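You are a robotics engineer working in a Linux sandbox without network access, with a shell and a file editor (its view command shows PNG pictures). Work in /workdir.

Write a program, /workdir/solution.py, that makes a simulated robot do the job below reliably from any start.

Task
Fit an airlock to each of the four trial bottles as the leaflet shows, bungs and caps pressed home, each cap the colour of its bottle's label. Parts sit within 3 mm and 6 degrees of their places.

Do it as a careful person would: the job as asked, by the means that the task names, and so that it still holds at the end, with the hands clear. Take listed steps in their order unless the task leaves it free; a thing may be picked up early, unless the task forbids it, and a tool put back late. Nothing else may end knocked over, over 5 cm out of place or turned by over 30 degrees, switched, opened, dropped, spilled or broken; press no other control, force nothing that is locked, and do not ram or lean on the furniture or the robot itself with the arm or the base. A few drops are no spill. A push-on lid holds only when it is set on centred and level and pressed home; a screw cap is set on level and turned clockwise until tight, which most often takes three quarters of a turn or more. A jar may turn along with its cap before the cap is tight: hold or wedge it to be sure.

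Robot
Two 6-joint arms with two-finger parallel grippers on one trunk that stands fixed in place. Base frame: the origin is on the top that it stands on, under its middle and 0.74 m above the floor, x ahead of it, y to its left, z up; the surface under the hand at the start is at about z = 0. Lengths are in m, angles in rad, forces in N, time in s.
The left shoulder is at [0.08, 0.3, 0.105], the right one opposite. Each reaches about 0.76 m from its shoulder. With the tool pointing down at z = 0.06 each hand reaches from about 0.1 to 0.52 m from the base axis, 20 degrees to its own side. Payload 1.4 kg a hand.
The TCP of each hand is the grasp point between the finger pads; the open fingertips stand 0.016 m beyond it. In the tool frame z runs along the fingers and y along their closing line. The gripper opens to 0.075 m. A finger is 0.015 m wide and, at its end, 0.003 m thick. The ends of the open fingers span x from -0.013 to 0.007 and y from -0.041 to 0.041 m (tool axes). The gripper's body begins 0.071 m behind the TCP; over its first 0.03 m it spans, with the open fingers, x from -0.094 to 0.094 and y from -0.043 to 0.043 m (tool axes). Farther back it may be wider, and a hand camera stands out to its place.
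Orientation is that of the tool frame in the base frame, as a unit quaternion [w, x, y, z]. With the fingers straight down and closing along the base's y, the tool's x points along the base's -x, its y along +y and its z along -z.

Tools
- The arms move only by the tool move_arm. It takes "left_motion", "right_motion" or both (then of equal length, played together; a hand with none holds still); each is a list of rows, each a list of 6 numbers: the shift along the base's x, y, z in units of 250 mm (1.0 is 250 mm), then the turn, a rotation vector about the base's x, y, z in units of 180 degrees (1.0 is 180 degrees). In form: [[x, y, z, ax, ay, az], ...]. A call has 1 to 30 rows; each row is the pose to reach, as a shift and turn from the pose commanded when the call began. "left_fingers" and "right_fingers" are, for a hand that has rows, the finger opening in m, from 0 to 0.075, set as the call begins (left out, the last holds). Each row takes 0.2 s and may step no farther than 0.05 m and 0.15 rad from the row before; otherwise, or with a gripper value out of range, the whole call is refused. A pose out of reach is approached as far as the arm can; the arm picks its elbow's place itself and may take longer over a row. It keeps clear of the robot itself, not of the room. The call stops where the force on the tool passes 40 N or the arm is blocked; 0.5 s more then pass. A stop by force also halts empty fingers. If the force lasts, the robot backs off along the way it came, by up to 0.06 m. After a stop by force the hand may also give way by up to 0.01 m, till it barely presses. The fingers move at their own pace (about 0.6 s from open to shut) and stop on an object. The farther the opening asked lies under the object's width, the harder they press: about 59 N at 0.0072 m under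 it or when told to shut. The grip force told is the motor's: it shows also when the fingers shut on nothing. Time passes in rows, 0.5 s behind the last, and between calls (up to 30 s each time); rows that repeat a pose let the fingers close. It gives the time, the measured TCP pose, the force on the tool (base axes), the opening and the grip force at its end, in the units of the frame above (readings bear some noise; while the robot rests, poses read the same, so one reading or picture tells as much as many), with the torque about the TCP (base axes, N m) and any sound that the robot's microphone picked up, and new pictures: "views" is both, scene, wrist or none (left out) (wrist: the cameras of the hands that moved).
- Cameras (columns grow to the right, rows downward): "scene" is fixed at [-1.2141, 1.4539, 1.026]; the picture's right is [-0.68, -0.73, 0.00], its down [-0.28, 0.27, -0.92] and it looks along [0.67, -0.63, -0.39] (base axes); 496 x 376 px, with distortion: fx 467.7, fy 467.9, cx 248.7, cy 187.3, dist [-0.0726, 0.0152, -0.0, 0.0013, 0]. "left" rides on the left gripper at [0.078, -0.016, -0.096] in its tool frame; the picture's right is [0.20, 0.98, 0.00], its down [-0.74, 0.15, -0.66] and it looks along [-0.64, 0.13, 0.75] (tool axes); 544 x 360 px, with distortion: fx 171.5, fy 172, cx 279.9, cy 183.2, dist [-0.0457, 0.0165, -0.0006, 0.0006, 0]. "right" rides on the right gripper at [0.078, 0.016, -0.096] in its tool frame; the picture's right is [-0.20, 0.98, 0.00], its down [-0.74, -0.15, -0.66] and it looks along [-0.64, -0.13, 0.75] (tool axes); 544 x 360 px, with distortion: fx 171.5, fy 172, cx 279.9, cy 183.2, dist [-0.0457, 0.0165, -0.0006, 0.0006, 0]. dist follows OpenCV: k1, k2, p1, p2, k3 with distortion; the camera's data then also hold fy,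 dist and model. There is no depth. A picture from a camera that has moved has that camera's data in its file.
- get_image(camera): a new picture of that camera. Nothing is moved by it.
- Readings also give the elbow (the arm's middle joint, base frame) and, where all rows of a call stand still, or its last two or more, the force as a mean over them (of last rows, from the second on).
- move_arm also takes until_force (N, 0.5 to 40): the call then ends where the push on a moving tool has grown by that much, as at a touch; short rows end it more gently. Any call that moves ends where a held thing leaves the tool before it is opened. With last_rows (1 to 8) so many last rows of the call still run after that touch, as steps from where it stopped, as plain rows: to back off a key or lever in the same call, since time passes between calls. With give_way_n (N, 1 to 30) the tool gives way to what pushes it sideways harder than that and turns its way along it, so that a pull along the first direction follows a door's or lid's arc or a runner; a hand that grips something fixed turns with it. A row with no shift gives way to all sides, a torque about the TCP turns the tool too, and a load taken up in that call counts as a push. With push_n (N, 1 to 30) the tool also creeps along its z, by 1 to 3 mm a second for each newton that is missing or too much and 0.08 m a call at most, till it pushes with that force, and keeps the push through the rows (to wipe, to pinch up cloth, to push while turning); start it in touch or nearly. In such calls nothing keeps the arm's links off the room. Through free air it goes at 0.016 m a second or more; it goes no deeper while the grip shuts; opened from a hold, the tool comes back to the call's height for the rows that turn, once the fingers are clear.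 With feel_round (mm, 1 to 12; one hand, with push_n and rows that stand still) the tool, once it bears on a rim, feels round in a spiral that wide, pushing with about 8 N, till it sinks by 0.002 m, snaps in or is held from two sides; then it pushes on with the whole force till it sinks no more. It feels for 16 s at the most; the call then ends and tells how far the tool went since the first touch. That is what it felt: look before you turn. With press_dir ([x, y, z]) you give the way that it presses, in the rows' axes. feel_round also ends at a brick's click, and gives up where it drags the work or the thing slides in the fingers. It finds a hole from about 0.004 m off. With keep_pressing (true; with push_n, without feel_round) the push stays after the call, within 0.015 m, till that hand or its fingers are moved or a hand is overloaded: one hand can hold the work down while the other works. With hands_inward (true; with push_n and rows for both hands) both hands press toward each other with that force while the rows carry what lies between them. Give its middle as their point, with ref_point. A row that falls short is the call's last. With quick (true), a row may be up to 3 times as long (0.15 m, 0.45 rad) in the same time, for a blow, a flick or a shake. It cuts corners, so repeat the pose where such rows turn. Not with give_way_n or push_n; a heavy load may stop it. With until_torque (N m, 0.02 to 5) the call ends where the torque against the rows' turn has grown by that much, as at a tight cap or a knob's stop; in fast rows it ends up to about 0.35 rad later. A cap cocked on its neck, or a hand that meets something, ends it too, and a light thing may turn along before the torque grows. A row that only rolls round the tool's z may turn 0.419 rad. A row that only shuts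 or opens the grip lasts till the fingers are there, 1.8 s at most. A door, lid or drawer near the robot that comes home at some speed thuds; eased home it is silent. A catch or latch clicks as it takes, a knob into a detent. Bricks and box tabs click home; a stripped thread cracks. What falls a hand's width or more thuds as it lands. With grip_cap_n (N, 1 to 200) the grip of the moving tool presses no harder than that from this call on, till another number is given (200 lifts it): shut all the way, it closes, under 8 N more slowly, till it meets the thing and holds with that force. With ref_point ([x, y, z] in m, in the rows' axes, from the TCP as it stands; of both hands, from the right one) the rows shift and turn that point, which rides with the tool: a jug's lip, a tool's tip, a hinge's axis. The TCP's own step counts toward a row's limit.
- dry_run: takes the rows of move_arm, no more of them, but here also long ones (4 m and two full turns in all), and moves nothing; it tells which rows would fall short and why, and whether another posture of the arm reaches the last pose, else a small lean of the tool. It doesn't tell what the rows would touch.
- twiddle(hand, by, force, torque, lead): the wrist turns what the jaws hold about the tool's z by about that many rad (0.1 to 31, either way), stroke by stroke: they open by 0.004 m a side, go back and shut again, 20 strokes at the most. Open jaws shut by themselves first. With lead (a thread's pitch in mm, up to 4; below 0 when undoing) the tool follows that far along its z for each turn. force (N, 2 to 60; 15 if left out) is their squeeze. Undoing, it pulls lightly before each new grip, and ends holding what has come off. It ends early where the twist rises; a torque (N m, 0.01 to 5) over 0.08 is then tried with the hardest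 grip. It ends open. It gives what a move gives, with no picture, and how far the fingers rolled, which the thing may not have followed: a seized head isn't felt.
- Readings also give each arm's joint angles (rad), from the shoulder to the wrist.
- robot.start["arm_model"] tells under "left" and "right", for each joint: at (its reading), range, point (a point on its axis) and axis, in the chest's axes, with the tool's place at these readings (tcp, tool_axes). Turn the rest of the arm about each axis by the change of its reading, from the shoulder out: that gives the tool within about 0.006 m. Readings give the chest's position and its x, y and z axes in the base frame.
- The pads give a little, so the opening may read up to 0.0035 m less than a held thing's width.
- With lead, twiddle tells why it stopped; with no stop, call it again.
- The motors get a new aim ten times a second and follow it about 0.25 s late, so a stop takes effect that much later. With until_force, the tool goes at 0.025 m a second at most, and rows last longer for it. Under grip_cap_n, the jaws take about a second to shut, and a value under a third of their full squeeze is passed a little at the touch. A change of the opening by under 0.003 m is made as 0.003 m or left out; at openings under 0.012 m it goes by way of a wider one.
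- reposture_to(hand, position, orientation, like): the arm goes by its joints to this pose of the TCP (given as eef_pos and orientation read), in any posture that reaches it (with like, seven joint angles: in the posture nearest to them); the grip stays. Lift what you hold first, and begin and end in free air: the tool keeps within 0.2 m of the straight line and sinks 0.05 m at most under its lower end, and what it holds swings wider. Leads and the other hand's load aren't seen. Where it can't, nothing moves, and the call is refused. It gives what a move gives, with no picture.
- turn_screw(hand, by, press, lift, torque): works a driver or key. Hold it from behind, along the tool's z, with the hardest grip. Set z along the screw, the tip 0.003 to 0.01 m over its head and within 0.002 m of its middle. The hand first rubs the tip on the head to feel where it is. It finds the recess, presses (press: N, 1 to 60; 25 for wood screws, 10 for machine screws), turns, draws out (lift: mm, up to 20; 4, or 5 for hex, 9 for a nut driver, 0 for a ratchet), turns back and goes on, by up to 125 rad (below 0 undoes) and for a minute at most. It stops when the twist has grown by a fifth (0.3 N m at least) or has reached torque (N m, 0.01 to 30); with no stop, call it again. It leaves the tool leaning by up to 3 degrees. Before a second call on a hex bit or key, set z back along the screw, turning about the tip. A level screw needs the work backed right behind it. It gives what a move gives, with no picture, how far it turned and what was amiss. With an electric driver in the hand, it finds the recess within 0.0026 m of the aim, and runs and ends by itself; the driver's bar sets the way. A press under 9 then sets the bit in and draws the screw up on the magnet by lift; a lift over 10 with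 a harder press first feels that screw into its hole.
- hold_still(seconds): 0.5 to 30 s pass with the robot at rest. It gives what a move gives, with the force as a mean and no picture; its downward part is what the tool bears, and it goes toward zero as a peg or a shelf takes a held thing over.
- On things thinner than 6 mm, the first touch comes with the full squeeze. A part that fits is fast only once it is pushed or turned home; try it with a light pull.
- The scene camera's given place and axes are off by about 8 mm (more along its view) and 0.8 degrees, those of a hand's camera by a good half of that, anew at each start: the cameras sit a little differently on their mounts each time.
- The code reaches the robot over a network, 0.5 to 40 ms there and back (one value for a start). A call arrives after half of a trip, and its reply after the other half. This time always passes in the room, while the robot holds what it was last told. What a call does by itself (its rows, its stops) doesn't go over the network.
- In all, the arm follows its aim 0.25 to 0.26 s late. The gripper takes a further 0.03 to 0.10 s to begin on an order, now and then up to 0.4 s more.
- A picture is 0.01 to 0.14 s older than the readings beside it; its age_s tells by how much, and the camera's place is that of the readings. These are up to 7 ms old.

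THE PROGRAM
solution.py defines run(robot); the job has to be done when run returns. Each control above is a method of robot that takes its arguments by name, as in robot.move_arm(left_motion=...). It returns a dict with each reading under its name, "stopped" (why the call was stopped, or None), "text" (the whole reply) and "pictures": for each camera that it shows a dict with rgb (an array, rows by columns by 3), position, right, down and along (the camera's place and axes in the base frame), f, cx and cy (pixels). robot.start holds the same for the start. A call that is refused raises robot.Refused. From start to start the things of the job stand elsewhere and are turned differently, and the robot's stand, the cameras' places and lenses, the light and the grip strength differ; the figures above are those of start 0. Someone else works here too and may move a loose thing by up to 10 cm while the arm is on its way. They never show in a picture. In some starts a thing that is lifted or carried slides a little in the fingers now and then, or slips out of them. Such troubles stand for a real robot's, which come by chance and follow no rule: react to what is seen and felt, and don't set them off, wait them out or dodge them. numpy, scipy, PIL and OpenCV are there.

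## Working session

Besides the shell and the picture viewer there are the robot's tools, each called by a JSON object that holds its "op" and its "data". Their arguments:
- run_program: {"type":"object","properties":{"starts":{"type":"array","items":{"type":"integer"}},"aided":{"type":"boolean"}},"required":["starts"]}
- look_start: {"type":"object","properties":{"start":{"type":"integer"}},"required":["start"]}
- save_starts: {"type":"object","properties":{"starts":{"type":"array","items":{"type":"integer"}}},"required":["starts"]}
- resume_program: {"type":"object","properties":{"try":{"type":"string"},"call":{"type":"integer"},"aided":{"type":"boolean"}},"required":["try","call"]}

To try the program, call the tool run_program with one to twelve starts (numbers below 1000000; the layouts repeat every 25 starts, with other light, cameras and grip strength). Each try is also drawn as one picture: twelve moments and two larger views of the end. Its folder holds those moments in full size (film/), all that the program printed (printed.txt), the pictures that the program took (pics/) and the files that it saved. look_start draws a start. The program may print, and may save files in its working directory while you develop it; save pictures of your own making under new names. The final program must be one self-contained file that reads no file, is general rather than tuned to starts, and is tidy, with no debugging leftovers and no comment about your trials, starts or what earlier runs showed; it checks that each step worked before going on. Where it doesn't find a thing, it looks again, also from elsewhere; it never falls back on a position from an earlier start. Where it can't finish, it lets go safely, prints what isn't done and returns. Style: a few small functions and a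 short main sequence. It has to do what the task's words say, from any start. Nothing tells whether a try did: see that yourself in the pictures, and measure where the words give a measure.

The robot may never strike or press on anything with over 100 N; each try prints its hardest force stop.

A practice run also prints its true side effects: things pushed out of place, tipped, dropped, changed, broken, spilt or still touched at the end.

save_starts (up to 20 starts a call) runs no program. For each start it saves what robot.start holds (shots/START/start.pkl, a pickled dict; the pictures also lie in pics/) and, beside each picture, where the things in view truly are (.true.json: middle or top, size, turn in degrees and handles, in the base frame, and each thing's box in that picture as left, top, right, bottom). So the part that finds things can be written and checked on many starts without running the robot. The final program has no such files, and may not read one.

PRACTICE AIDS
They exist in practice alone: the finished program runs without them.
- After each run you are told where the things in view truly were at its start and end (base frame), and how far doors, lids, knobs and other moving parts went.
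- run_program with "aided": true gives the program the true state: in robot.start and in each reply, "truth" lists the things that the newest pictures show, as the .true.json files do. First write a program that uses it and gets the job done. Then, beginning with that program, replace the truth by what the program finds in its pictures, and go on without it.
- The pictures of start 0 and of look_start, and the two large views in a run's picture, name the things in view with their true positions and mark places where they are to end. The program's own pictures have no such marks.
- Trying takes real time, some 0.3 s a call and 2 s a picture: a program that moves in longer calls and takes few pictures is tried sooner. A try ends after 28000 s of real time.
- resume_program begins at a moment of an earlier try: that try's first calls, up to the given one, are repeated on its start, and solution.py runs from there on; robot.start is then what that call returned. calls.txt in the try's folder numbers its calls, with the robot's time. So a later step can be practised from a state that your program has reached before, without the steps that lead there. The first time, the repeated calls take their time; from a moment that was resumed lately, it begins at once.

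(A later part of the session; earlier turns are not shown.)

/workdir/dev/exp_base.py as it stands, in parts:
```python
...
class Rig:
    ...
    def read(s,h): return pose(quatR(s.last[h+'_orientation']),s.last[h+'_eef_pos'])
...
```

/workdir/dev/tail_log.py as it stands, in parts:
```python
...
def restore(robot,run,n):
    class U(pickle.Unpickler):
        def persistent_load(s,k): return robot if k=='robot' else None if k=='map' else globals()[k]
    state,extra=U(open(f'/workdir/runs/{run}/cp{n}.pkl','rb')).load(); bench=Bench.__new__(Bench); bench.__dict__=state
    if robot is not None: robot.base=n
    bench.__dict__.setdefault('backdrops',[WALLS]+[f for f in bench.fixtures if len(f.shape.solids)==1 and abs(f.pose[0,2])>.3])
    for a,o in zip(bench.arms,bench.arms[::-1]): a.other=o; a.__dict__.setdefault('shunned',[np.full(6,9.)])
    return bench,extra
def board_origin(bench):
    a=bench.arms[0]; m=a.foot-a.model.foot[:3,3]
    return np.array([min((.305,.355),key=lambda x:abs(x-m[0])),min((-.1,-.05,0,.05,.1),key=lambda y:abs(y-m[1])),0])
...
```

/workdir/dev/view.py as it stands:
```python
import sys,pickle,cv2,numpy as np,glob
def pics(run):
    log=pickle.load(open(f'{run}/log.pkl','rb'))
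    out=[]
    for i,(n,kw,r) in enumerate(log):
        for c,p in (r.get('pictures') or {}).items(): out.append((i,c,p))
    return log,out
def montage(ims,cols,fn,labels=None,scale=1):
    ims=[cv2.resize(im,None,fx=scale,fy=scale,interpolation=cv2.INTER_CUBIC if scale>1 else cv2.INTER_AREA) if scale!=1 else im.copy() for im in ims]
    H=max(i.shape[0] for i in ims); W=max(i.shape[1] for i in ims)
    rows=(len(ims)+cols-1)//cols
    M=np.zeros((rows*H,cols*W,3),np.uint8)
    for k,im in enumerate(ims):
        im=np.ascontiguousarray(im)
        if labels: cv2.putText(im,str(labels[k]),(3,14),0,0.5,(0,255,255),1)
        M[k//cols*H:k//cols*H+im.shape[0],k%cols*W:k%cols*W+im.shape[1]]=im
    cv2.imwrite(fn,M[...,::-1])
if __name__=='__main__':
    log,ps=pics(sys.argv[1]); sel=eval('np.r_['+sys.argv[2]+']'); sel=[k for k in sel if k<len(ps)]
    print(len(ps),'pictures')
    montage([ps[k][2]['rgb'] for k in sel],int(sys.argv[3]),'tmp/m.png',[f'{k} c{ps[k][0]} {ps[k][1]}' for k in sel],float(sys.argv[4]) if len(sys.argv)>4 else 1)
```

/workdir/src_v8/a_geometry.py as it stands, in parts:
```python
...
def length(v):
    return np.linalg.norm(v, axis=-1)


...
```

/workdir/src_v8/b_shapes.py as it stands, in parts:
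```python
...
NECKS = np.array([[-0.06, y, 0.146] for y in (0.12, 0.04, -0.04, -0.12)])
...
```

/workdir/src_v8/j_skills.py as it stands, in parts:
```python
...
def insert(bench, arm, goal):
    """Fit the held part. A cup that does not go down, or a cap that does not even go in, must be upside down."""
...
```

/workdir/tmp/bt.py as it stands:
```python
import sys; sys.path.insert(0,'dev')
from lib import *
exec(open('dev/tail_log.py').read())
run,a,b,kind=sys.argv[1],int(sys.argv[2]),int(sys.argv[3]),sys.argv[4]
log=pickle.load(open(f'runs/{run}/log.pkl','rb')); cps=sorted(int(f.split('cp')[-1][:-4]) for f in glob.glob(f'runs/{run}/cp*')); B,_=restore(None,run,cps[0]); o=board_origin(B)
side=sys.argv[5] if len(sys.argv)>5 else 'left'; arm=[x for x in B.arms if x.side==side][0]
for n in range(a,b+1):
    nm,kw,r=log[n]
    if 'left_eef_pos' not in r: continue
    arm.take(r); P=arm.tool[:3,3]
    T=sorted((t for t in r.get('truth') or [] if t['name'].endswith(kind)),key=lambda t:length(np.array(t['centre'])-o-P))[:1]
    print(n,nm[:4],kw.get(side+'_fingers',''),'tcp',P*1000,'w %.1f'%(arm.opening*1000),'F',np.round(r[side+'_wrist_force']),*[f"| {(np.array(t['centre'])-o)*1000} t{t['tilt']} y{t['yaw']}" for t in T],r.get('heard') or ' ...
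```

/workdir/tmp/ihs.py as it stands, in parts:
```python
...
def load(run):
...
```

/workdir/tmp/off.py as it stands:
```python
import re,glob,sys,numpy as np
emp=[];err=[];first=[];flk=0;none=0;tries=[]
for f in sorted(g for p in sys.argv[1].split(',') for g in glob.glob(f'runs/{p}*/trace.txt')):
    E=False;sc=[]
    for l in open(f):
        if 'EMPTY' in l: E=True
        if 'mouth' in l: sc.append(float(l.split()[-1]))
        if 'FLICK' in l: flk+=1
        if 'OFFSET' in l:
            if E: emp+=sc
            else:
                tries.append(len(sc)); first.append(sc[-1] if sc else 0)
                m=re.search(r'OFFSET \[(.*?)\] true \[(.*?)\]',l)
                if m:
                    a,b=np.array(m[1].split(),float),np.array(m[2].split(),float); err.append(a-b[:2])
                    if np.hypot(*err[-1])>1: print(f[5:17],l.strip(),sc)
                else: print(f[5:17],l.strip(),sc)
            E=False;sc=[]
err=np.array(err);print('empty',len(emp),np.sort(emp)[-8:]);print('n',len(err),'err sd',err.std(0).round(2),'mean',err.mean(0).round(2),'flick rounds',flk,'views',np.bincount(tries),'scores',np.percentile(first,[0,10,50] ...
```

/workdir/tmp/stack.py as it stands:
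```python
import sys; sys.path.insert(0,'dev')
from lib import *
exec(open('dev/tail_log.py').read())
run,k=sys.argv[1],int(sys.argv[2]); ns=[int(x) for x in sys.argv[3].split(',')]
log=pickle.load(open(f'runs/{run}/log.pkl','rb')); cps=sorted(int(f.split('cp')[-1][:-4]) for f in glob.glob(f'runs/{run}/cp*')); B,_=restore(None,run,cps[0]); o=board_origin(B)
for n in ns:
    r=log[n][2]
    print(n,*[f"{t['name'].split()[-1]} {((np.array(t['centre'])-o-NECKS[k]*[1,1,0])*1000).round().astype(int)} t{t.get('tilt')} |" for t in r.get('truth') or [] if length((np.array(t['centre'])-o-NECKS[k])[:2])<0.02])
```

{"op": "run_program", "data": {"starts": [320,345,314,316,300,301,302,304,306,308,309,312], "aided": true}}

```text
start 320: the program ran to its end; ended at 1373 s after 697 calls; force stops 0; side effects: none; picture: runs/038_start320/film.png
truly, at the start (base frame, m): airlock body middle [0.339, 0.388, 0.026], turned -8.0 degrees; inner cup middle [0.239, -0.237, 0.028], turned -39.0 degrees; airlock body middle [0.553, 0.373, 0.017], turned -58.0 degrees; inner cup middle [0.207, -0.096, 0.028], turned -153.0 degrees; airlock body middle [0.562, 0.335, 0.017], turned -54.0 degrees; inner cup middle [0.397, -0.194, 0.028], turned -6.0 degrees; airlock body middle [0.514, 0.456, 0.026], turned -60.0 degrees; inner cup middle [0.551, -0.264, 0.01], turned 93.0 degrees; bored bung middle [0.28, 0.335, 0.025], turned -168.0 degrees; red airlock cap middle [0.407, -0.292, 0.013], turned 137.0 degrees; bored bung middle [0.218, 0.434, 0.025], turned 42.0 degrees; yellow airlock cap middle [0.257, -0.29, 0.014], turned -1.0 degrees; bored bung middle [0.322, 0.464, 0.025], turned -168.0 degrees; green airlock cap middle [0.513, -0.172, 0.017], turned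 -150.0 degrees; bored bung middle [0.172, 0.361, 0.015], turned -96.0 degrees; blue airlock cap middle [0.188, -0.022, 0.014], turned -11.0 degrees
truly, at the end (base frame, m): inner cup middle [0.296, 0.14, 0.197], turned 49.0 degrees; airlock body middle [0.295, 0.14, 0.181], turned -101.0 degrees; airlock body middle [0.295, 0.22, 0.181], turned -135.0 degrees; inner cup middle [0.296, 0.22, 0.197], turned 146.0 degrees; bored bung middle [0.295, 0.14, 0.146], turned -83.0 degrees; red airlock cap middle [0.295, 0.22, 0.224], turned -81.0 degrees; bored bung middle [0.295, 0.06, 0.146], turned -129.0 degrees; bored bung middle [0.295, 0.22, 0.146], turned 28.0 degrees; blue airlock cap middle [0.295, -0.02, 0.224], turned -90.0 degrees; yeast trial stand middle [0.295, 0.1, 0.078], turned -90.0 degrees; black work board middle [0.355, 0.1, 0.018], turned -90.0 degrees
calls 697 time 1373 cpu 102 fitted 16

start 345: the program ran to its end; ended at 1477 s after 746 calls; force stops 0; side effects: none; picture: runs/038_start345/film.png
truly, at the start (base frame, m): airlock body middle [0.339, 0.388, 0.026], turned -8.0 degrees; inner cup middle [0.239, -0.237, 0.028], turned -39.0 degrees; airlock body middle [0.553, 0.373, 0.017], turned -58.0 degrees; inner cup middle [0.207, -0.096, 0.028], turned -153.0 degrees; airlock body middle [0.562, 0.335, 0.017], turned -54.0 degrees; inner cup middle [0.397, -0.194, 0.028], turned -6.0 degrees; airlock body middle [0.514, 0.456, 0.026], turned -60.0 degrees; inner cup middle [0.551, -0.264, 0.01], turned 93.0 degrees; bored bung middle [0.28, 0.335, 0.025], turned -168.0 degrees; red airlock cap middle [0.407, -0.292, 0.013], turned 137.0 degrees; bored bung middle [0.218, 0.434, 0.025], turned 42.0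 degrees; yellow airlock cap middle [0.257, -0.29, 0.014], turned -1.0 degrees; bored bung middle [0.322, 0.464, 0.025], turned -168.0 degrees; green airlock cap middle [0.513, -0.172, 0.017], turned -150.0 degrees; bored bung middle [0.172, 0.361, 0.015], turned -96.0 degrees; blue airlock cap middle [0.188, -0.022, 0.014], turned -11.0 degrees
truly, at the end (base frame, m): airlock body middle [0.295, 0.06, 0.181], turned 68.0 degrees; inner cup middle [0.295, 0.14, 0.197], turned 43.0 degrees; airlock body middle [0.295, 0.14, 0.181], turned -85.0 degrees; airlock body middle [0.295, 0.22, 0.181], turned 144.0 degrees; airlock body middle [0.295, -0.02, 0.181], turned 82.0 degrees; inner cup middle [0.296, 0.221, 0.197], turned 143.0 degrees; bored bung middle [0.295, 0.14, 0.146], turned -169.0 degrees; red airlock cap middle [0.295, 0.22, 0.224], turned -80.0 degrees; bored bung middle [0.295, 0.06, 0.146], turned -126.0 degrees; yellow airlock cap middle [0.295, 0.14, 0.224], turned 150.0 degrees; bored bung middle [0.295, -0.02, 0.146], turned -148.0 degrees; green airlock cap middle [0.295, 0.06, 0.224], turned -157.0 degrees; bored bung middle [0.295, 0.22, 0.146], turned 104.0 degrees; blue airlock cap middle [0.295, -0.02, 0.224], turned -91.0 degrees; yeast trial stand middle [0.295, 0.1, 0.078], turned -90.0 degrees; black work board middle [0.355, 0.1, 0.018], turned -90.0 degrees
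calls 746 time 1477 cpu 107 fitted 16

start 314: the program ran to its end; ended at 1475 s after 759 calls; force stops 0; side effects: none; picture: runs/038_start314/film.png
truly, at the start (base frame, m): inner cup middle [0.176, -0.163, 0.01], turned -87.0 degrees; airlock body middle [0.391, 0.382, 0.026], turned 98.0 degrees; inner cup middle [0.328, -0.288, 0.028], turned -39.0 degrees; airlock body middle [0.205, 0.273, 0.026], turned 25.0 degrees; inner cup middle [0.398, -0.349, 0.01], turned -1.0 degrees; airlock body middle [0.331, 0.396, 0.026], turned 148.0 degrees; inner cup middle [0.408, -0.282, 0.028], turned -127.0 degrees; bored bung middle [0.174, 0.188, 0.015], turned 72.0 degrees; red airlock cap middle [0.464, -0.234, 0.017], turned 69.0 degrees; bored bung middle [0.207, 0.347, 0.025], turned 45.0 degrees; yellow airlock cap middle [0.389, -0.211, 0.017], turned 149.0 degrees; bored bung middle [0.327, 0.308, 0.025], turned 127.0 degrees; green airlock cap middle [0.314, -0.227, 0.017], turned -121.0 degrees; bored bung middle [0.474, 0.419, 0.025], turned -177.0 degrees; blue airlock cap middle [0.472, -0.32, 0.017], turned 25.0 degrees; black work board middle [0.355, 0.05, 0.018], turned -90.0 degrees
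truly, at the end (base frame, m): airlock body middle [0.295, 0.09, 0.181], turned 141.0 degrees; inner cup middle [0.294, 0.089, 0.197], turned 154.0 degrees; airlock body middle [0.295, 0.17, 0.181], turned -3.0 degrees; inner cup middle [0.296, 0.009, 0.197], turned 87.0 degrees; airlock body middle [0.295, 0.01, 0.181], turned 106.0 degrees; inner cup middle [0.295, 0.17, 0.197], turned 107.0 degrees; airlock body middle [0.295, -0.07, 0.181], turned 43.0 degrees; inner cup middle [0.295, -0.07, 0.197], turned 31.0 degrees; bored bung middle [0.295, 0.17, 0.146], turned -101.0 degrees; red airlock cap middle [0.295, 0.17, 0.224], turned 61.0 degrees; bored bung middle [0.295, -0.07, 0.146], turned -63.0 degrees; yellow airlock cap middle [0.295, 0.09, 0.224], turned -158.0 degrees; bored bung middle [0.295, 0.09, 0.146], turned 111.0 degrees; green airlock cap middle [0.295, 0.01, 0.224], turned -94.0 degrees; bored bung middle [0.295, 0.01, 0.146], turned 56.0 degrees; blue airlock cap middle [0.295, -0.07, 0.224], turned 38.0 degrees
calls 759 time 1475 cpu 114 fitted 16

start 316: the program ran to its end; ended at 1332 s after 686 calls; force stops 0; side effects: none; picture: runs/038_start316/film.png
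truly, at the start (base frame, m): airlock body middle [0.429, 0.392, 0.026], turned 121.0 degrees; inner cup middle [0.258, -0.213, 0.028], turned 54.0 degrees; airlock body middle [0.301, 0.278, 0.026], turned 22.0 degrees; inner cup middle [0.408, -0.171, 0.028], turned 31.0 degrees; airlock body middle [0.498, 0.325, 0.026], turned 3.0 degrees; inner cup middle [0.264, -0.313, 0.028], turned -107.0 degrees; airlock body middle [0.354, 0.443, 0.046], turned 121.0 degrees; inner cup middle [0.251, -0.167, 0.028], turned 117.0 degrees; bored bung middle [0.206, -0.07, 0.025], turned -57.0 degrees; red airlock cap middle [0.478, -0.211, 0.017], turned 49.0 degrees; yellow airlock cap middle [0.472, -0.339, 0.014], turned 111.0 degrees; bored bung middle [0.199, 0.417, 0.025], turned -74.0 degrees; green airlock cap middle [0.364, -0.338, 0.014], turned -66.0 degrees; bored bung middle [0.342, 0.337, 0.025], turned 120.0 degrees; blue airlock cap middle [0.395, -0.245, 0.017], turned -90.0 degrees; black work board middle [0.355, 0.05, 0.018], turned -90.0 degrees
truly, at the end (base frame, m): airlock body middle [0.295, 0.01, 0.181], turned 50.0 degrees; inner cup middle [0.295, 0.09, 0.197], turned 1.0 degrees; airlock body middle [0.295, 0.09, 0.181], turned 114.0 degrees; airlock body middle [0.295, 0.17, 0.181], turned 67.0 degrees; airlock body middle [0.295, -0.07, 0.181], turned 101.0 degrees; inner cup middle [0.295, 0.169, 0.197], turned 49.0 degrees; bored bung middle [0.295, 0.17, 0.146], turned -121.0 degrees; red airlock cap middle [0.295, 0.17, 0.224], turned 21.0 degrees; bored bung middle [0.295, 0.09, 0.146], turned -81.0 degrees; yellow airlock cap middle [0.295, 0.09, 0.224], turned -175.0 degrees; bored bung middle [0.295, -0.07, 0.146], turned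 103.0 degrees; green airlock cap middle [0.295, 0.01, 0.224], turned 76.0 degrees; bored bung middle [0.295, 0.01, 0.146], turned 20.0 degrees; blue airlock cap middle [0.295, -0.07, 0.224], turned -47.0 degrees; yeast trial stand middle [0.295, 0.05, 0.078], turned -90.0 degrees; black work board middle [0.355, 0.05, 0.018], turned -90.0 degrees
calls 686 time 1332 cpu 94 fitted 16

start 300: the program ran to its end; ended at 1065 s after 555 calls; force stops 0; side effects: none; picture: runs/038_start300/film.png
truly, at the start (base frame, m): airlock body middle [0.222, 0.349, 0.026], turned 114.0 degrees; inner cup middle [0.2, -0.14, 0.028], turned -4.0 degrees; airlock body middle [0.388, 0.338, 0.026], turned 116.0 degrees; inner cup middle [0.216, -0.195, 0.028], turned 38.0 degrees; airlock body middle [0.491, 0.381, 0.026], turned -9.0 degrees; inner cup middle [0.372, -0.251, 0.028], turned -95.0 degrees; airlock body middle [0.525, 0.288, 0.046], turned -82.0 degrees; inner cup middle [0.273, -0.201, 0.028], turned 163.0 degrees; bored bung middle [0.17, 0.3, 0.016], turned -94.0 degrees; red airlock cap middle [0.484, -0.393, 0.013], turned -30.0 degrees; bored bung middle [0.261, 0.232, 0.025], turned 80.0 degrees; yellow airlock cap middle [0.277, -0.386, 0.015], turned 110.0 degrees; bored bung middle [0.325, 0.375, 0.025], turned 72.0 degrees; green airlock cap middle [0.278, -0.292, 0.017], turned -125.0 degrees; bored bung middle [0.349, 0.279, 0.025], turned 17.0 degrees; blue airlock cap middle [0.369, -0.335, 0.017], turned -32.0 degrees
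truly, at the end (base frame, m): airlock body middle [0.295, 0.04, 0.181], turned 64.0 degrees; inner cup middle [0.296, -0.04, 0.197], turned 24.0 degrees; airlock body middle [0.295, 0.12, 0.181], turned 66.0 degrees; inner cup middle [0.295, 0.04, 0.197], turned 79.0 degrees; airlock body middle [0.295, -0.04, 0.181], turned 72.0 degrees; inner cup middle [0.295, -0.12, 0.197], turned -105.0 degrees; airlock body middle [0.295, -0.12, 0.181], turned -157.0 degrees; inner cup middle [0.296, 0.12, 0.197], turned 141.0 degrees; bored bung middle [0.295, 0.12, 0.146], turned 0.0 degrees; red airlock cap middle [0.295, 0.12, 0.224], turned 129.0 degrees; bored bung middle [0.295, -0.04, 0.146], turned 64.0 degrees; yellow airlock cap middle [0.295, 0.04, 0.224], turned 146.0 degrees; bored bung middle [0.295, -0.12, 0.146], turned 27.0 degrees; green airlock cap middle [0.295, -0.04, 0.224], turned -35.0 degrees; bored bung middle [0.295, 0.04, 0.146], turned 33.0 degrees; blue airlock cap middle [0.295, -0.12, 0.224], turned 34.0 degrees
calls 555 time 1065 cpu 77 fitted 16

start 301: the program ran to its end; ended at 1210 s after 624 calls; force stops 0; side effects: none; picture: runs/038_start301/film.png
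truly, at the start (base frame, m): airlock body middle [0.395, 0.275, 0.056], turned -90.0 degrees; inner cup middle [0.306, -0.349, 0.01], turned -177.0 degrees; airlock body middle [0.328, 0.407, 0.026], turned 2.0 degrees; inner cup middle [0.514, -0.315, 0.028], turned 51.0 degrees; airlock body middle [0.498, 0.44, 0.046], turned -153.0 degrees; inner cup middle [0.541, -0.235, 0.01], turned -93.0 degrees; airlock body middle [0.348, 0.328, 0.026], turned -6.0 degrees; inner cup middle [0.466, -0.301, 0.028], turned 178.0 degrees; bored bung middle [0.494, 0.38, 0.025], turned 150.0 degrees; red airlock cap middle [0.316, -0.231, 0.017], turned -146.0 degrees; bored bung middle [0.298, 0.356, 0.025], turned 89.0 degrees; yellow airlock cap middle [0.197, -0.086, 0.017], turned -115.0 degrees; bored bung middle [0.219, 0.408, 0.025], turned -36.0 degrees; green airlock cap middle [0.247, -0.242, 0.017], turned -116.0 degrees; bored bung middle [0.421, 0.409, 0.025], turned 25.0 degrees; blue airlock cap middle [0.391, -0.188, 0.017], turned -166.0 degrees
truly, at the end (base frame, m): airlock body middle [0.295, 0.01, 0.181], turned -97.0 degrees; inner cup middle [0.295, 0.087, 0.197], turned -3.0 degrees; airlock body middle [0.295, 0.09, 0.181], turned 145.0 degrees; inner cup middle [0.295, 0.01, 0.197], turned 70.0 degrees; airlock body middle [0.295, -0.07, 0.181], turned 177.0 degrees; inner cup middle [0.296, 0.169, 0.197], turned -35.0 degrees; airlock body middle [0.295, 0.17, 0.181], turned 65.0 degrees; inner cup middle [0.295, -0.069, 0.197], turned -146.0 degrees; bored bung middle [0.295, 0.09, 0.146], turned -14.0 degrees; red airlock cap middle [0.295, 0.17, 0.224], turned -176.0 degrees; bored bung middle [0.295, 0.17, 0.146], turned -9.0 degrees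; yellow airlock cap middle [0.295, 0.09, 0.224], turned 175.0 degrees; bored bung middle [0.295, -0.07, 0.146], turned -65.0 degrees; green airlock cap middle [0.295, 0.01, 0.224], turned -14.0 degrees; bored bung middle [0.295, 0.01, 0.146], turned -104.0 degrees; blue airlock cap middle [0.295, -0.07, 0.224], turned -155.0 degrees
calls 624 time 1210 cpu 91 fitted 16

start 302: the program ran to its end; ended at 1260 s after 671 calls; force stops 0; side effects: none; picture: runs/038_start302/film.png
truly, at the start (base frame, m): airlock body middle [0.395, 0.225, 0.056], turned -90.0 degrees; inner cup middle [0.357, -0.373, 0.028], turned 55.0 degrees; airlock body middle [0.362, 0.352, 0.026], turned 14.0 degrees; inner cup middle [0.506, -0.399, 0.01], turned 179.0 degrees; airlock body middle [0.32, 0.272, 0.026], turned 77.0 degrees; inner cup middle [0.228, -0.354, 0.028], turned -77.0 degrees; airlock body middle [0.529, 0.258, 0.017], turned -78.0 degrees; inner cup middle [0.433, -0.359, 0.028], turned 91.0 degrees; red airlock cap middle [0.409, -0.299, 0.017], turned 176.0 degrees; bored bung middle [0.458, 0.354, 0.025], turned -39.0 degrees; yellow airlock cap middle [0.523, -0.329, 0.014], turned 87.0 degrees; bored bung middle [0.219, 0.127, 0.025], turned 179.0 degrees; green airlock cap middle [0.206, -0.127, 0.017], turned 124.0 degrees; bored bung middle [0.222, 0.348, 0.025], turned 47.0 degrees; blue airlock cap middle [0.303, -0.3, 0.017], turned 17.0 degrees; black work board middle [0.355, 0.0, 0.018], turned -90.0 degrees
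truly, at the end (base frame, m): airlock body middle [0.295, -0.12, 0.181], turned -56.0 degrees; inner cup middle [0.295, -0.04, 0.197], turned 156.0 degrees; airlock body middle [0.295, -0.04, 0.181], turned 73.0 degrees; inner cup middle [0.294, 0.12, 0.197], turned -90.0 degrees; airlock body middle [0.295, 0.04, 0.181], turned -169.0 degrees; inner cup middle [0.295, 0.04, 0.197], turned 21.0 degrees; airlock body middle [0.295, 0.12, 0.181], turned -175.0 degrees; bored bung middle [0.295, -0.12, 0.146], turned 58.0 degrees; red airlock cap middle [0.295, 0.12, 0.224], turned 174.0 degrees; bored bung middle [0.295, 0.04, 0.146], turned -64.0 degrees; yellow airlock cap middle [0.295, 0.04, 0.224], turned 151.0 degrees; bored bung middle [0.295, 0.12, 0.146], turned 90.0 degrees; green airlock cap middle [0.295, -0.04, 0.224], turned -161.0 degrees; bored bung middle [0.295, -0.04, 0.146], turned -114.0 degrees; blue airlock cap middle [0.295, -0.12, 0.224], turned 37.0 degrees
calls 671 time 1260 cpu 77 fitted 16

start 304: the program ran to its end; ended at 1273 s after 630 calls; force stops 0; side effects: none; picture: runs/038_start304/film.png
truly, at the start (base frame, m): airlock body middle [0.254, 0.222, 0.026], turned -47.0 degrees; inner cup middle [0.393, -0.339, 0.028], turned -88.0 degrees; airlock body middle [0.48, 0.294, 0.026], turned 65.0 degrees; inner cup middle [0.535, -0.311, 0.01], turned 83.0 degrees; airlock body middle [0.336, 0.184, 0.026], turned 2.0 degrees; inner cup middle [0.317, -0.326, 0.028], turned -143.0 degrees; airlock body middle [0.418, 0.334, 0.025], turned -14.0 degrees; inner cup middle [0.462, -0.375, 0.028], turned -46.0 degrees; bored bung middle [0.325, 0.352, 0.015], turned -12.0 degrees; red airlock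 cap middle [0.339, -0.41, 0.017], turned -113.0 degrees; bored bung middle [0.333, 0.264, 0.025], turned -124.0 degrees; yellow airlock cap middle [0.201, -0.216, 0.017], turned 92.0 degrees; bored bung middle [0.177, 0.196, 0.015], turned 90.0 degrees; green airlock cap middle [0.418, -0.437, 0.014], turned -18.0 degrees; bored bung middle [0.236, 0.325, 0.025], turned -55.0 degrees; blue airlock cap middle [0.235, -0.336, 0.017], turned 36.0 degrees
truly, at the end (base frame, m): airlock body middle [0.295, -0.17, 0.181], turned 89.0 degrees; inner cup middle [0.295, -0.09, 0.197], turned 69.0 degrees; airlock body middle [0.295, -0.01, 0.181], turned 79.0 degrees; inner cup middle [0.294, 0.07, 0.197], turned 47.0 degrees; airlock body middle [0.295, 0.07, 0.181], turned -45.0 degrees; inner cup middle [0.294, -0.01, 0.197], turned -129.0 degrees; airlock body middle [0.295, -0.09, 0.181], turned -74.0 degrees; inner cup middle [0.296, -0.17, 0.197], turned 93.0 degrees; bored bung middle [0.295, -0.01, 0.146], turned 130.0 degrees; red airlock cap middle [0.295, 0.07, 0.224], turned -80.0 degrees; bored bung middle [0.295, -0.09, 0.146], turned -144.0 degrees; yellow airlock cap middle [0.295, -0.01, 0.224], turned 171.0 degrees; bored bung middle [0.295, 0.07, 0.146], turned -144.0 degrees; green airlock cap middle [0.295, -0.09, 0.224], turned 129.0 degrees; bored bung middle [0.295, -0.17, 0.146], turned -48.0 degrees; blue airlock cap middle [0.295, -0.17, 0.224], turned 18.0 degrees
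calls 630 time 1273 cpu 99 fitted 16

start 306: the program ran to its end; ended at 1301 s after 669 calls; force stops 0; side effects: none; picture: runs/038_start306/film.png
truly, at the start (base frame, m): airlock body middle [0.215, 0.416, 0.026], turned 65.0 degrees; inner cup middle [0.387, -0.19, 0.028], turned 146.0 degrees; airlock body middle [0.306, 0.408, 0.026], turned 3.0 degrees; inner cup middle [0.309, -0.18, 0.028], turned -85.0 degrees; airlock body middle [0.177, 0.279, 0.017], turned -101.0 degrees; inner cup middle [0.286, -0.224, 0.028], turned 163.0 degrees; airlock body middle [0.497, 0.368, 0.026], turned -120.0 degrees; inner cup middle [0.218, -0.064, 0.028], turned 59.0 degrees; bored bung middle [0.364, 0.448, 0.015], turned -148.0 degrees; red airlock cap middle [0.465, -0.175, 0.017], turned -90.0 degrees; bored bung middle [0.329, 0.291, 0.025], turned -101.0 degrees; yellow airlock cap middle [0.243, -0.32, 0.017], turned 39.0 degrees; bored bung middle [0.417, 0.459, 0.016], turned -180.0 degrees; green airlock cap middle [0.483, -0.296, 0.017], turned -144.0 degrees; bored bung middle [0.201, 0.161, 0.025], turned -71.0 degrees; blue airlock cap middle [0.404, -0.253, 0.017], turned -128.0 degrees
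truly, at the end (base frame, m): airlock body middle [0.295, 0.01, 0.181], turned 81.0 degrees; inner cup middle [0.295, 0.01, 0.197], turned 133.0 degrees; airlock body middle [0.295, -0.07, 0.181], turned 91.0 degrees; inner cup middle [0.296, 0.089, 0.197], turned -122.0 degrees; airlock body middle [0.295, 0.17, 0.181], turned -69.0 degrees; airlock body middle [0.295, 0.09, 0.181], turned -1.0 degrees; inner cup middle [0.294, 0.171, 0.197], turned 99.0 degrees; bored bung middle [0.295, 0.09, 0.146], turned 167.0 degrees; red airlock cap middle [0.295, 0.17, 0.224], turned 75.0 degrees; bored bung middle [0.295, 0.01, 0.146], turned -28.0 degrees; yellow airlock cap middle [0.295, 0.09, 0.224], turned 164.0 degrees; bored bung middle [0.295, 0.17, 0.146], turned -163.0 degrees; green airlock cap middle [0.295, 0.01, 0.224], turned -83.0 degrees; bored bung middle [0.295, -0.07, 0.146], turned -98.0 degrees; blue airlock cap middle [0.295, -0.07, 0.224], turned -68.0 degrees; yeast trial stand middle [0.295, 0.05, 0.078], turned -90.0 degrees
calls 669 time 1301 cpu 84 fitted 16

start 308: the program ran to its end; ended at 1134 s after 598 calls; force stops 0; side effects: none; picture: runs/038_start308/film.png
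truly, at the start (base frame, m): airlock body middle [0.396, 0.44, 0.046], turned -76.0 degrees; inner cup middle [0.2, -0.083, 0.028], turned 47.0 degrees; airlock body middle [0.176, 0.296, 0.017], turned 96.0 degrees; inner cup middle [0.327, -0.323, 0.028], turned -25.0 degrees; airlock body middle [0.471, 0.424, 0.026], turned -42.0 degrees; inner cup middle [0.244, -0.179, 0.028], turned -180.0 degrees; airlock body middle [0.564, 0.417, 0.017], turned 142.0 degrees; inner cup middle [0.322, -0.2, 0.028], turned 106.0 degrees; bored bung middle [0.235, 0.393, 0.025], turned -6.0 degrees; red airlock cap middle [0.395, -0.315, 0.017], turned 1.0 degrees; bored bung middle [0.323, 0.352, 0.025], turned -1.0 degrees; yellow airlock cap middle [0.238, -0.27, 0.017], turned 68.0 degrees; bored bung middle [0.22, 0.333, 0.025], turned -51.0 degrees; green airlock cap middle [0.487, -0.185, 0.017], turned -160.0 degrees; bored bung middle [0.305, 0.445, 0.016], turned -6.0 degrees; blue airlock cap middle [0.501, -0.288, 0.017], turned -20.0 degrees
truly, at the end (base frame, m): airlock body middle [0.295, -0.07, 0.181], turned -100.0 degrees; inner cup middle [0.296, 0.169, 0.197], turned 49.0 degrees; airlock body middle [0.295, 0.17, 0.181], turned -171.0 degrees; inner cup middle [0.295, -0.07, 0.197], turned 85.0 degrees; airlock body middle [0.295, 0.01, 0.181], turned 111.0 degrees; inner cup middle [0.296, 0.009, 0.197], turned -158.0 degrees; airlock body middle [0.295, 0.09, 0.181], turned 76.0 degrees; inner cup middle [0.295, 0.089, 0.197], turned 146.0 degrees; bored bung middle [0.295, 0.09, 0.146], turned -76.0 degrees; red airlock cap middle [0.295, 0.17, 0.224], turned 37.0 degrees; bored bung middle [0.295, 0.01, 0.146], turned -21.0 degrees; yellow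 airlock cap middle [0.295, 0.09, 0.224], turned 77.0 degrees; bored bung middle [0.295, -0.07, 0.146], turned -155.0 degrees; green airlock cap middle [0.295, 0.01, 0.224], turned 170.0 degrees; bored bung middle [0.295, 0.17, 0.146], turned -159.0 degrees; blue airlock cap middle [0.295, -0.07, 0.224], turned -36.0 degrees
calls 598 time 1134 cpu 93 fitted 16

start 309: the program ran to its end; ended at 1270 s after 655 calls; force stops 0; side effects: none; picture: runs/038_start309/film.png
truly, at the start (base frame, m): airlock body middle [0.474, 0.402, 0.026], turned -136.0 degrees; inner cup middle [0.206, 0.152, 0.028], turned -149.0 degrees; airlock body middle [0.328, 0.413, 0.026], turned -48.0 degrees; inner cup middle [0.319, -0.215, 0.028], turned 97.0 degrees; airlock body middle [0.256, 0.424, 0.026], turned -103.0 degrees; inner cup middle [0.166, -0.067, 0.01], turned 89.0 degrees; airlock body middle [0.566, 0.368, 0.017], turned -47.0 degrees; inner cup middle [0.447, -0.315, 0.028], turned 139.0 degrees; bored bung middle [0.226, 0.308, 0.025], turned -46.0 degrees; red airlock cap middle [0.371, -0.227, 0.017], turned 84.0 degrees; bored bung middle [0.373, 0.487, 0.016], turned -145.0 degrees; yellow airlock cap middle [0.348, -0.304, 0.017], turned -118.0 degrees; bored bung middle [0.284, 0.283, 0.025], turned 169.0 degrees; green airlock cap middle [0.248, -0.312, 0.017], turned 151.0 degrees; bored bung middle [0.294, 0.351, 0.025], turned 24.0 degrees; blue airlock cap middle [0.455, -0.237, 0.017], turned 135.0 degrees
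truly, at the end (base frame, m): airlock body middle [0.295, -0.07, 0.181], turned 105.0 degrees; airlock body middle [0.295, 0.09, 0.181], turned -104.0 degrees; inner cup middle [0.295, 0.091, 0.197], turned 157.0 degrees; airlock body middle [0.295, 0.01, 0.181], turned 76.0 degrees; inner cup middle [0.295, 0.171, 0.197], turned -124.0 degrees; airlock body middle [0.295, 0.17, 0.181], turned -155.0 degrees; inner cup middle [0.294, 0.01, 0.197], turned -52.0 degrees; bored bung middle [0.295, -0.07, 0.146], turned -90.0 degrees; red airlock cap middle [0.295, 0.17, 0.224], turned 76.0 degrees; bored bung middle [0.295, 0.17, 0.146], turned 89.0 degrees; yellow airlock cap middle [0.295, 0.09, 0.224], turned -78.0 degrees; bored bung middle [0.295, 0.09, 0.146], turned -96.0 degrees; green airlock cap middle [0.295, 0.01, 0.224], turned -136.0 degrees; bored bung middle [0.295, 0.01, 0.146], turned 6.0 degrees; blue airlock cap middle [0.295, -0.07, 0.224], turned -176.0 degrees; yeast trial stand middle [0.295, 0.05, 0.078], turned -90.0 degrees
calls 655 time 1270 cpu 90 fitted 16

start 312: the program ran to its end; ended at 1086 s after 554 calls; force stops 0; side effects: none; picture: runs/038_start312/film.png
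truly, at the start (base frame, m): airlock body middle [0.137, 0.211, 0.046], turned -14.0 degrees; inner cup middle [0.166, -0.175, 0.028], turned 157.0 degrees; airlock body middle [0.47, 0.21, 0.046], turned 20.0 degrees; inner cup middle [0.194, -0.364, 0.028], turned -115.0 degrees; airlock body middle [0.436, 0.31, 0.026], turned -70.0 degrees; inner cup middle [0.443, -0.401, 0.028], turned 146.0 degrees; airlock body middle [0.157, 0.118, 0.026], turned 1.0 degrees; inner cup middle [0.219, -0.41, 0.028], turned -22.0 degrees; red airlock cap middle [0.35, -0.277, 0.017], turned -144.0 degrees; bored bung middle [0.354, 0.31, 0.025], turned -56.0 degrees; yellow airlock cap middle [0.203, -0.27, 0.017], turned 60.0 degrees; bored bung middle [0.309, 0.24, 0.025], turned -152.0 degrees; green airlock cap middle [0.358, -0.407, 0.017], turned -41.0 degrees; bored bung middle [0.287, 0.313, 0.025], turned 69.0 degrees; blue airlock cap middle [0.272, -0.343, 0.017], turned -88.0 degrees; yeast trial stand middle [0.245, -0.05, 0.078], turned -90.0 degrees
truly, at the end (base frame, m): airlock body middle [0.245, -0.17, 0.181], turned -51.0 degrees; inner cup middle [0.245, -0.09, 0.197], turned -112.0 degrees; airlock body middle [0.245, -0.09, 0.181], turned -47.0 degrees; inner cup middle [0.245, 0.069, 0.197], turned -63.0 degrees; airlock body middle [0.245, -0.01, 0.181], turned -30.0 degrees; airlock body middle [0.245, 0.07, 0.181], turned 1.0 degrees; inner cup middle [0.246, -0.009, 0.197], turned 67.0 degrees; bored bung middle [0.245, 0.07, 0.146], turned -178.0 degrees; red airlock cap middle [0.245, 0.07, 0.224], turned -119.0 degrees; bored bung middle [0.245, -0.09, 0.146], turned -66.0 degrees; yellow airlock cap middle [0.245, -0.01, 0.224],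 turned 62.0 degrees; bored bung middle [0.245, -0.01, 0.146], turned 116.0 degrees; green airlock cap middle [0.245, -0.09, 0.224], turned 27.0 degrees; bored bung middle [0.245, -0.17, 0.146], turned 25.0 degrees; blue airlock cap middle [0.245, -0.17, 0.224], turned -90.0 degrees; yeast trial stand middle [0.245, -0.05, 0.078], turned -90.0 degrees
calls 554 time 1086 cpu 78 fitted 16
```

```bash
cd /workdir && export PYTHONPATH=dev:$PYTHONPATH && python3 dev/sum.py 038 | cut -c1-200; python3 tmp/off.py 038 | cut -c1-200; grep -l leant runs/038*/calls.txt runs/037*/calls.txt
```

```text
start300 c552 fit 16 slidefail 0 regrip 0 detour 1 replan 0 looks 3 alone 0 cups [1,0] [0,0] [1,0] [0,0] rack
      c498 1x the cap is not where it was seen
start301 c620 fit 16 slidefail 1 regrip 0 detour 3 replan 0 looks 2 alone 0 cups [1,-1] [0,-3] [0,0] [0,1] rack 0 0 -90.0
start302 c668 fit 16 slidefail 0 regrip 0 detour 1 replan 0 looks 2 alone 0 cups [-1,0] [0,0] [0,0] [0,0] rack 0 0 -90.0
start304 c626 fit 16 slidefail 0 regrip 0 detour 4 replan 1 looks 2 alone 0 cups [-1,0] [-1,0] [0,0] [1,0] rack 0 0 -90.0
start306 c666 fit 16 slidefail 1 regrip 1 detour 2 replan 1 looks 2 alone 0 cups [-1,1] [1,-1] [0,0] [-1,-1] rack
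start308 c594 fit 16 slidefail 1 regrip 0 detour 2 replan 0 looks 2 alone 0 cups [1,-1] [0,-1] [1,-1] [0,0] rack
start309 c651 fit 16 slidefail 0 regrip 0 detour 2 replan 0 looks 2 alone 0 cups [0,1] [0,1] [-1,0] [0,0] rack
start312 c551 fit 16 slidefail 1 regrip 0 detour 0 replan 0 looks 2 alone 0 cups [0,-1] [1,1] [0,0] [0,1] rack 0 0 -90.0
      c95 1x there is no free way for the right arm
start314 c756 fit 16 slidefail 0 regrip 0 detour 3 replan 0 looks 4 alone 0 cups [0,0] [-1,-1] [1,-1] [0,0] rack 0 0 -90.0
      c243 1x the body is not where it was seen
start316 c682 fit 16 slidefail 3 regrip 1 detour 2 replan 0 looks 3 alone 0 cups [0,-1] [0,0] [0,0] [1,-1] rack 0 0 -90.0
      c618 1x the right arm was held up: stopped in row 15 (right hand): t
start320 c693 fit 16 slidefail 0 regrip 0 detour 5 replan 0 looks 2 alone 0 cups [1,0] [1,0] [-1,0] [-1,0] rack 0 0 -90.0
start345 c742 fit 16 slidefail 2 regrip 0 detour 5 replan 3 looks 2 alone 0 cups [1,1] [0,0] [0,-1] [0,-1] rack
038_start300 c349 t659   OFFSET [1.  1.6] true [  2.   1. 197.] [0.77]
038_start301 c437 t835   OFFSET [0.  0.2] true [  1.  -0. 197.] [0.29, 0.49, 0.41, 0.41]
038_start302 c512 t971   OFFSET [-1.8  0.8] true [ -1.   0. 197.] [0.93]
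038_start314 c463 t880   OFFSET [ 0.2 -1.8] true [  0.  -3. 197.] [0.74]
038_start316 c483 t933   OFFSET [0.  0.2] true [  1.  -0. 197.] [0.94]
038_start345 c528 t1040   OFFSET [0.  0.2] true [  0.  -1. 197.] [0.59, 0.9]
empty 0 []
n 73 err sd [0.33 0.41] mean [-0.24  0.16] flick rounds 25 views [ 0 60 12  0  1] scores [0.41 0.72 0.91]
```

```bash
cd /workdir && export PYTHONPATH=dev:$PYTHONPATH && grep -v "view \|grab\|close\|plan" runs/038_start301/trace.txt | tail -52 | cut -c1-150
```

```text
c332 t631   OFFSET [0.  1.6] true [  0.   1. 197.]
c332 t631   FLICK right 1.00
c349 t654   mouth [-0.2  0.8] 0.47
c352 t662   mouth [0.2 0.2] 0.96
c352 t662   OFFSET [0.2 0.2] true [  0.   1. 197.]
c352 t662 FIT cup True
c366 t691   hand 2 1.22/1.42 [-0.7  0.9 -1.9 -4.9] err [ 0.5 -0.1 -0.1] tilt 4.5/5 true [-61. -38. 257.]
c371 t701   slide True [ 0.3 -0.1 16.2]/1 [-0.1 -1.5  1.9]/1
c381 t716   home [-0.  -0.6 -0.2] [-60.7 -40.3 218.5] err [-0.7  0.1  0.3] tilt 0.2/1 true [-60. -41. 218.]
c384 t721   drop True err [-0.7 -0.9 21.3] tilt 0.2/0 true [-60. -40. 197.]
c392 t738   mouth [-0.2  0.2] 0.74
c392 t738   OFFSET [-0.2  0.2] true [  0.   0. 197.]
c392 t738 FIT cup True
c397 t749   end 2.50 [ -50.2 -398.9   11. ] [ 0. -1.  0.]
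c397 t749   EXAMINE cup 0.79 [ 0. -1.  0.] err [-1.2  0.1  1. ] tilt 90.0/89 true [ -49. -399.   10.]
c412 t788   hand 2 1.14/1.14 [ 0.   0.1 -1.9 -1.3] err [-0.7 -0.4  0.1] tilt 0.4/1 true [-60.  41. 254.]
c418 t799   slide True [ 0.2  0.5 16.5]/0 [ 0.4 -0.6  1.3]/0
c421 t803   home [-0.1  0.1 -0.8] [-59.6  39.4 218.2] err [-0.7 -0.5  0.4] tilt 0.2/0 true [-59.  40. 217.]
c424 t808   drop True err [-0.7 -0.5 20.4] tilt 0.2/0 true [-59.  40. 197.]
c431 t821   mouth [ 0.4 -0.2] 0.29
c433 t827   mouth [0.  0.2] 0.49
c436 t835   mouth [0.2 0.2] 0.41
c437 t835   mouth [0.  0.2] 0.41
c437 t835   OFFSET [0.  0.2] true [  1.  -0. 197.]
c437 t835 FIT cup True
c441 t847   end 1.38 [ 188.4 -284.9   10.9] [ 1.  -0.1 -0. ]
c441 t847   EXAMINE cup 0.73 [ 1.  -0.1 -0. ] err [2.4 0.1 0.9] tilt 90.1/89 true [ 186. -285.   10.]
c468 t903   hand 2 1.47/1.10 [ 0.8 -0.8 -0.3  0. ] err [ 0.5 -0.1  0.6] tilt 8.8/2 true [-59. 120. 256.]
c474 t914   slide True [ 0.1 -0.3 17.3]/1 [ 0.6 -0.3  1.4]/1
c478 t920   home [ 0.3 -0.1 -0.6] [-60.5 120.2 217.7] err [-0.1  0.1  0.2] tilt 0.3/1 true [-60. 120. 217.]
c481 t925   drop True err [-1.1  1.1 20.2] tilt 0.3/0 true [-59. 119. 197.]
c488 t938   mouth [ 1.2 -0.4] 0.60
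c488 t938   OFFSET [ 1.2 -0.4] true [  1.  -1. 197.]
c488 t938 FIT cup True
c504 t966   hand 2 1.23/1.28 [-0.3 -0.  -0.5  0.4] err [-0.6 -0.8 -0.4] tilt 2.2/1 true [ -60. -120.  243.]
c509 t976   slide True [ 0.4 -0.5  1.4]/1 [ 0.3 -0.   1.3]/2
c512 t981   press True snap 10:223/12 15:222/18 0:224/-2
c515 t985 FIT blue True
c532 t1023   hand 2 1.40/1.40 [-0.3 -0.1 -1.1  0.3] err [-0.8 -1.1  0.9] tilt 1.7/1 true [-59. -38. 242.]
c538 t1035   slide True [ 0.7 -0.4  2.2]/2 [ 0.  -0.6  2.1]/1
c541 t1040   press True snap 10:223/11 15:221/15 0:224/2
c544 t1044 FIT green True
c561 t1085   hand 2 1.35/1.36 [-1.  -0.1 -0.5  0. ] err [-0.9 -0.4  1.1] tilt 0.8/0 true [-58.  41. 243.]
c568 t1098   slide False [ 1.1 -0.7 11.6]/4
c574 t1111   hand 2 1.23/1.26 [-0.4 -0.1  0.4 -0.4] err [-0.5 -0.5  0.2] tilt 1.2/1 true [-59.  39. 242.]
c580 t1122   slide True [-0.1  0.5  2. ]/-0 [-0.   0.1  0.9]/1
c583 t1127   press True snap 10:224/11 15:221/16 0:224/-0
c586 t1131 FIT yellow True
c607 t1174   hand 2 1.40/1.45 [-0.  -0.2 -2.4  0.9] err [-0.7  0.6 -0.1] tilt 2.7/1 true [-61. 121. 245.]
c613 t1185   slide True [-0.6 -0.3  1.8]/2 [-0.  -0.6  2. ]/1
c617 t1193   press True snap 10:222/11 15:219/15 20:215/21 0:223/2
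c620 t1197 FIT red True
```

```bash
cd /workdir && export PYTHONPATH=dev:$PYTHONPATH && python3 tmp/stack.py 038_start301 1 561,562,563,564,565,566,567,568,569,570,575,578,579,580,581,582,583,584,585; python3 tmp/bt.py 038_start301 562 569 cap right | cut -c1-120; cat tmp/capst.py | cut -c1-250
```

```text
561 cup [  1   0 197] t0 | body [  0   0 181] t0 | bung [  0   0 146] t0 | cap [  2   1 243] t0 |
562 cup [  1   0 197] t0 | body [  0   0 181] t0 | bung [  0   0 146] t0 | cap [  2   0 236] t1 |
563 cup [  1   0 197] t0 | body [  0   0 181] t0 | bung [  0   0 146] t0 | cap [  1  -1 239] t1 |
564 cup [  1   0 197] t0 | body [  0   0 181] t0 | bung [  0   0 146] t0 | cap [  1  -1 238] t1 |
565 cup [  1   0 197] t0 | body [  0   0 181] t0 | bung [  0   0 146] t0 | cap [  1   0 237] t1 |
566 cup [  1   0 197] t0 | body [  0   0 181] t0 | bung [  0   0 146] t0 | cap [  2   0 239] t1 |
567 cup [  1   0 197] t0 | body [  0   0 181] t0 | bung [  0   0 146] t0 | cap [  3  -1 235] t2 |
568 cup [  1   0 197] t0 | body [  0   0 181] t0 | bung [  0   0 146] t0 | cap [  1   1 234] t2 |
569 cup [  0  -3 197] t0 | body [  0   0 181] t0 | bung [  0   0 146] t0 | cap [ -6  14 272] t8 |
570 cup [  0  -3 197] t0 | body [  0   0 181] t0 | bung [  0   0 146] t0 | cap [  0  -1 254] t1 |
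575 cup [  0  -3 197] t0 | body [  0   0 181] t0 | bung [  0   0 146] t0 | cap [  1   0 240] t0 |
578 cup [  0  -3 197] t0 | body [  0   0 181] t0 | bung [  0   0 146] t0 | cap [  1   0 239] t0 |
579 cup [  0  -3 197] t0 | body [  0   0 181] t0 | bung [  0   0 146] t0 | cap [  0   1 226] t0 |
580 cup [  0  -3 197] t0 | body [  0   0 181] t0 | bung [  0   0 146] t0 | cap [  0   0 225] t0 |
581 cup [  0  -3 197] t0 | body [  0   0 181] t0 | bung [  0   0 146] t0 | cap [  0   0 225] t1 |
582 cup [  0  -3 197] t0 | body [  0   0 181] t0 | bung [  0   0 146] t0 | cap [  1   0 224] t1 |
583 cup [  0  -3 197] t1 | body [  0   0 181] t1 | bung [  0   0 146] t0 | cap [  1   0 224] t1 |
584 cup [  0  -3 197] t0 | body [  0   0 181] t0 | bung [  0   0 146] t0 | cap [  0   0 224] t0 |
585 cup [  0  -3 197] t0 | body [  0   0 181] t0 | bung [  0   0 146] t0 | cap [  0   0 224] t0 |
562 move  tcp [-51.6 -75.3 322.5] w 53.0 F [-0. -1. -1.] | [-60. -40. 224.] t0 y-14.0  
563 move  tcp [-51.6 -75.3 322.6] w 53.0 F [-1. -0.  0.] | [-60. -40. 224.] t0 y-14.0  
564 move  tcp [-51.6 -75.2 322.6] w 53.0 F [ 0. -1. -0.] | [-60. -40. 224.] t0 y-14.0  
565 move  tcp [-51.6 -75.2 322.7] w 53.0 F [-0. -1.  0.] | [-60. -40. 224.] t0 y-14.0  
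566 move  tcp [-51.6 -75.2 322.7] w 53.0 F [-1.  0. -2.] | [-60. -40. 224.] t0 y-14.0  
567 move  tcp [-51.7 -75.1 322.7] w 53.0 F [-1. -0. -0.] | [-60. -40. 224.] t0 y-14.0  
568 move  tcp [-51.7 -75.1 322.8] w 53.0 F [-1.  0. -0.] | [-60. -40. 224.] t0 y-14.0  
569 move  tcp [-51.8 -75.1 322.8] w 53.0 F [ 0. -0. -1.] | [-60. -40. 224.] t0 y-14.0  
import sys; sys.path.insert(0,'dev')
from lib import *
np.set_printoptions(precision=0)
for r in sorted(glob.glob(f'runs/{sys.argv[1]}*')):
    if '109' in r: continue
    log=pickle.load(open(r+'/log.pkl','rb'))
    for h in pickle.load(open(r+'/inside.pkl','rb')):
        o=h['origin']; neck=min(NECKS,key=lambda q:length(q[:2]-h['goal'][:2,3]))*[1,1,0]; last=None; S=[]; first=None
        for n in range(h['n']+5,len(log)):
            g={}
            for t in log[n][2].get('truth') or []:
                c=np.array(t['centre'])-o-neck
                if length(c[:2])<.008 and c[2]>.17: g[t['name'].split()[-1]]=np.r_[c*1000,t['tilt']]
            if 'cup' not in g or 'body' not in g: continue
            if first is None: first=g['cup'][:2]
            cap=g.get('cap'); 
            if cap is not None and cap[2]<237 or last is not None and (abs(g['cup'][:2]-last)>.5).any(): S.append(f"{n}:cup{g['cup'][:2]}b{g['body'][3]:.0f}"+(f"z{cap[2]:.0f}" if cap is not None else '')+('S' if log[n][2].get('heard') else '')+('O' i
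            last=g['cup'][:2]
            if cap is not None and cap[2]<226 and sum('O' in s for s in S[:-1]): break
        if last is not None and length(last-first)>1.1: print(r[-3:],h["n"],first,*S[:9])
```

```bash
cd /workdir && export PYTHONPATH=dev:$PYTHONPATH && cat > tmp/capmove.py <<'E'
import sys,re; sys.path.insert(0,'dev')
from lib import *
exec(open('dev/tail_log.py').read())
np.set_printoptions(precision=0)
ok=[];fin=[]
for run in sorted(r for p in sys.argv[1].split(',') for r in glob.glob(f'runs/{p}*')):
    name=os.path.basename(run); T=open(run+'/trace.txt').read().splitlines()
    F=[(int(l.split()[0][1:]),i) for i,l in enumerate(T) if 'FIT' in l]
    if len(F)<16 or name=='037_start320': continue
    log=pickle.load(open(run+'/log.pkl','rb')); B,_=restore(None,name,F[0][0]); o=board_origin(B)
    def cup(k,upto):
        for n in range(upto,0,-1):
            for t in log[n][2].get('truth') or []:
                p=np.array(t['centre'])-o
                if t['name'].endswith('cup') and .19<p[2]<.2 and length(p[:2]-NECKS[k,:2])<.012: return (p-NECKS[k])[:2]*1000,n
    for j in range(4):
        k=3-j; a,na=cup(k,F[11][0]); b,nb=cup(k,len(log)-1); seg=T[F[11+j][1]:F[12+j][1]]
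        fails=sum('slide False' in l for l in seg); rg=sum('REGRIP' in l for l in seg); fin.append(length(b))
        if fails or rg or length(a-b)>1.5: print(name,k,a,b,'fails',fails,'regrip',rg,'c',F[12+j][0],'' if nb>F[12+j][0]-5 else 'unseen')
        else: ok.append(b-a)
print(len(ok),np.round(np.std(ok,0),2).tolist(),np.unique(np.round(fin,1),return_counts=True)[1],np.unique(np.round(fin,1)).tolist())
E
python3 tmp/capmove.py 036,037,038
```

```text
036_start120 2 [ 1. -0.] [ 1. -0.] fails 8 regrip 0 c 685 
036_start121 2 [0. 0.] [2. 0.] fails 3 regrip 0 c 599 
037_start307 0 [ 0. -1.] [ 0. -2.] fails 5 regrip 0 c 647 
037_start311 2 [0. 0.] [0. 0.] fails 1 regrip 0 c 534 
037_start313 2 [0. 0.] [0. 0.] fails 1 regrip 0 c 517 
037_start314 1 [-1. -1.] [ 0. -0.] fails 1 regrip 0 c 654 
037_start314 0 [0. 0.] [-2. -3.] fails 0 regrip 0 c 694 
038_start301 1 [ 1. -0.] [ 0. -3.] fails 1 regrip 0 c 586 
038_start306 0 [0. 0.] [-1.  1.] fails 1 regrip 0 c 666 
038_start308 3 [ 0. -0.] [ 0. -0.] fails 1 regrip 0 c 515 
038_start312 1 [1. 1.] [1. 1.] fails 1 regrip 0 c 523 
129 [0.44, 0.44] [47 56 28  4  2  1  2] [0.0, 1.0, 1.4, 2.0, 2.2, 3.0, 3.6]
```

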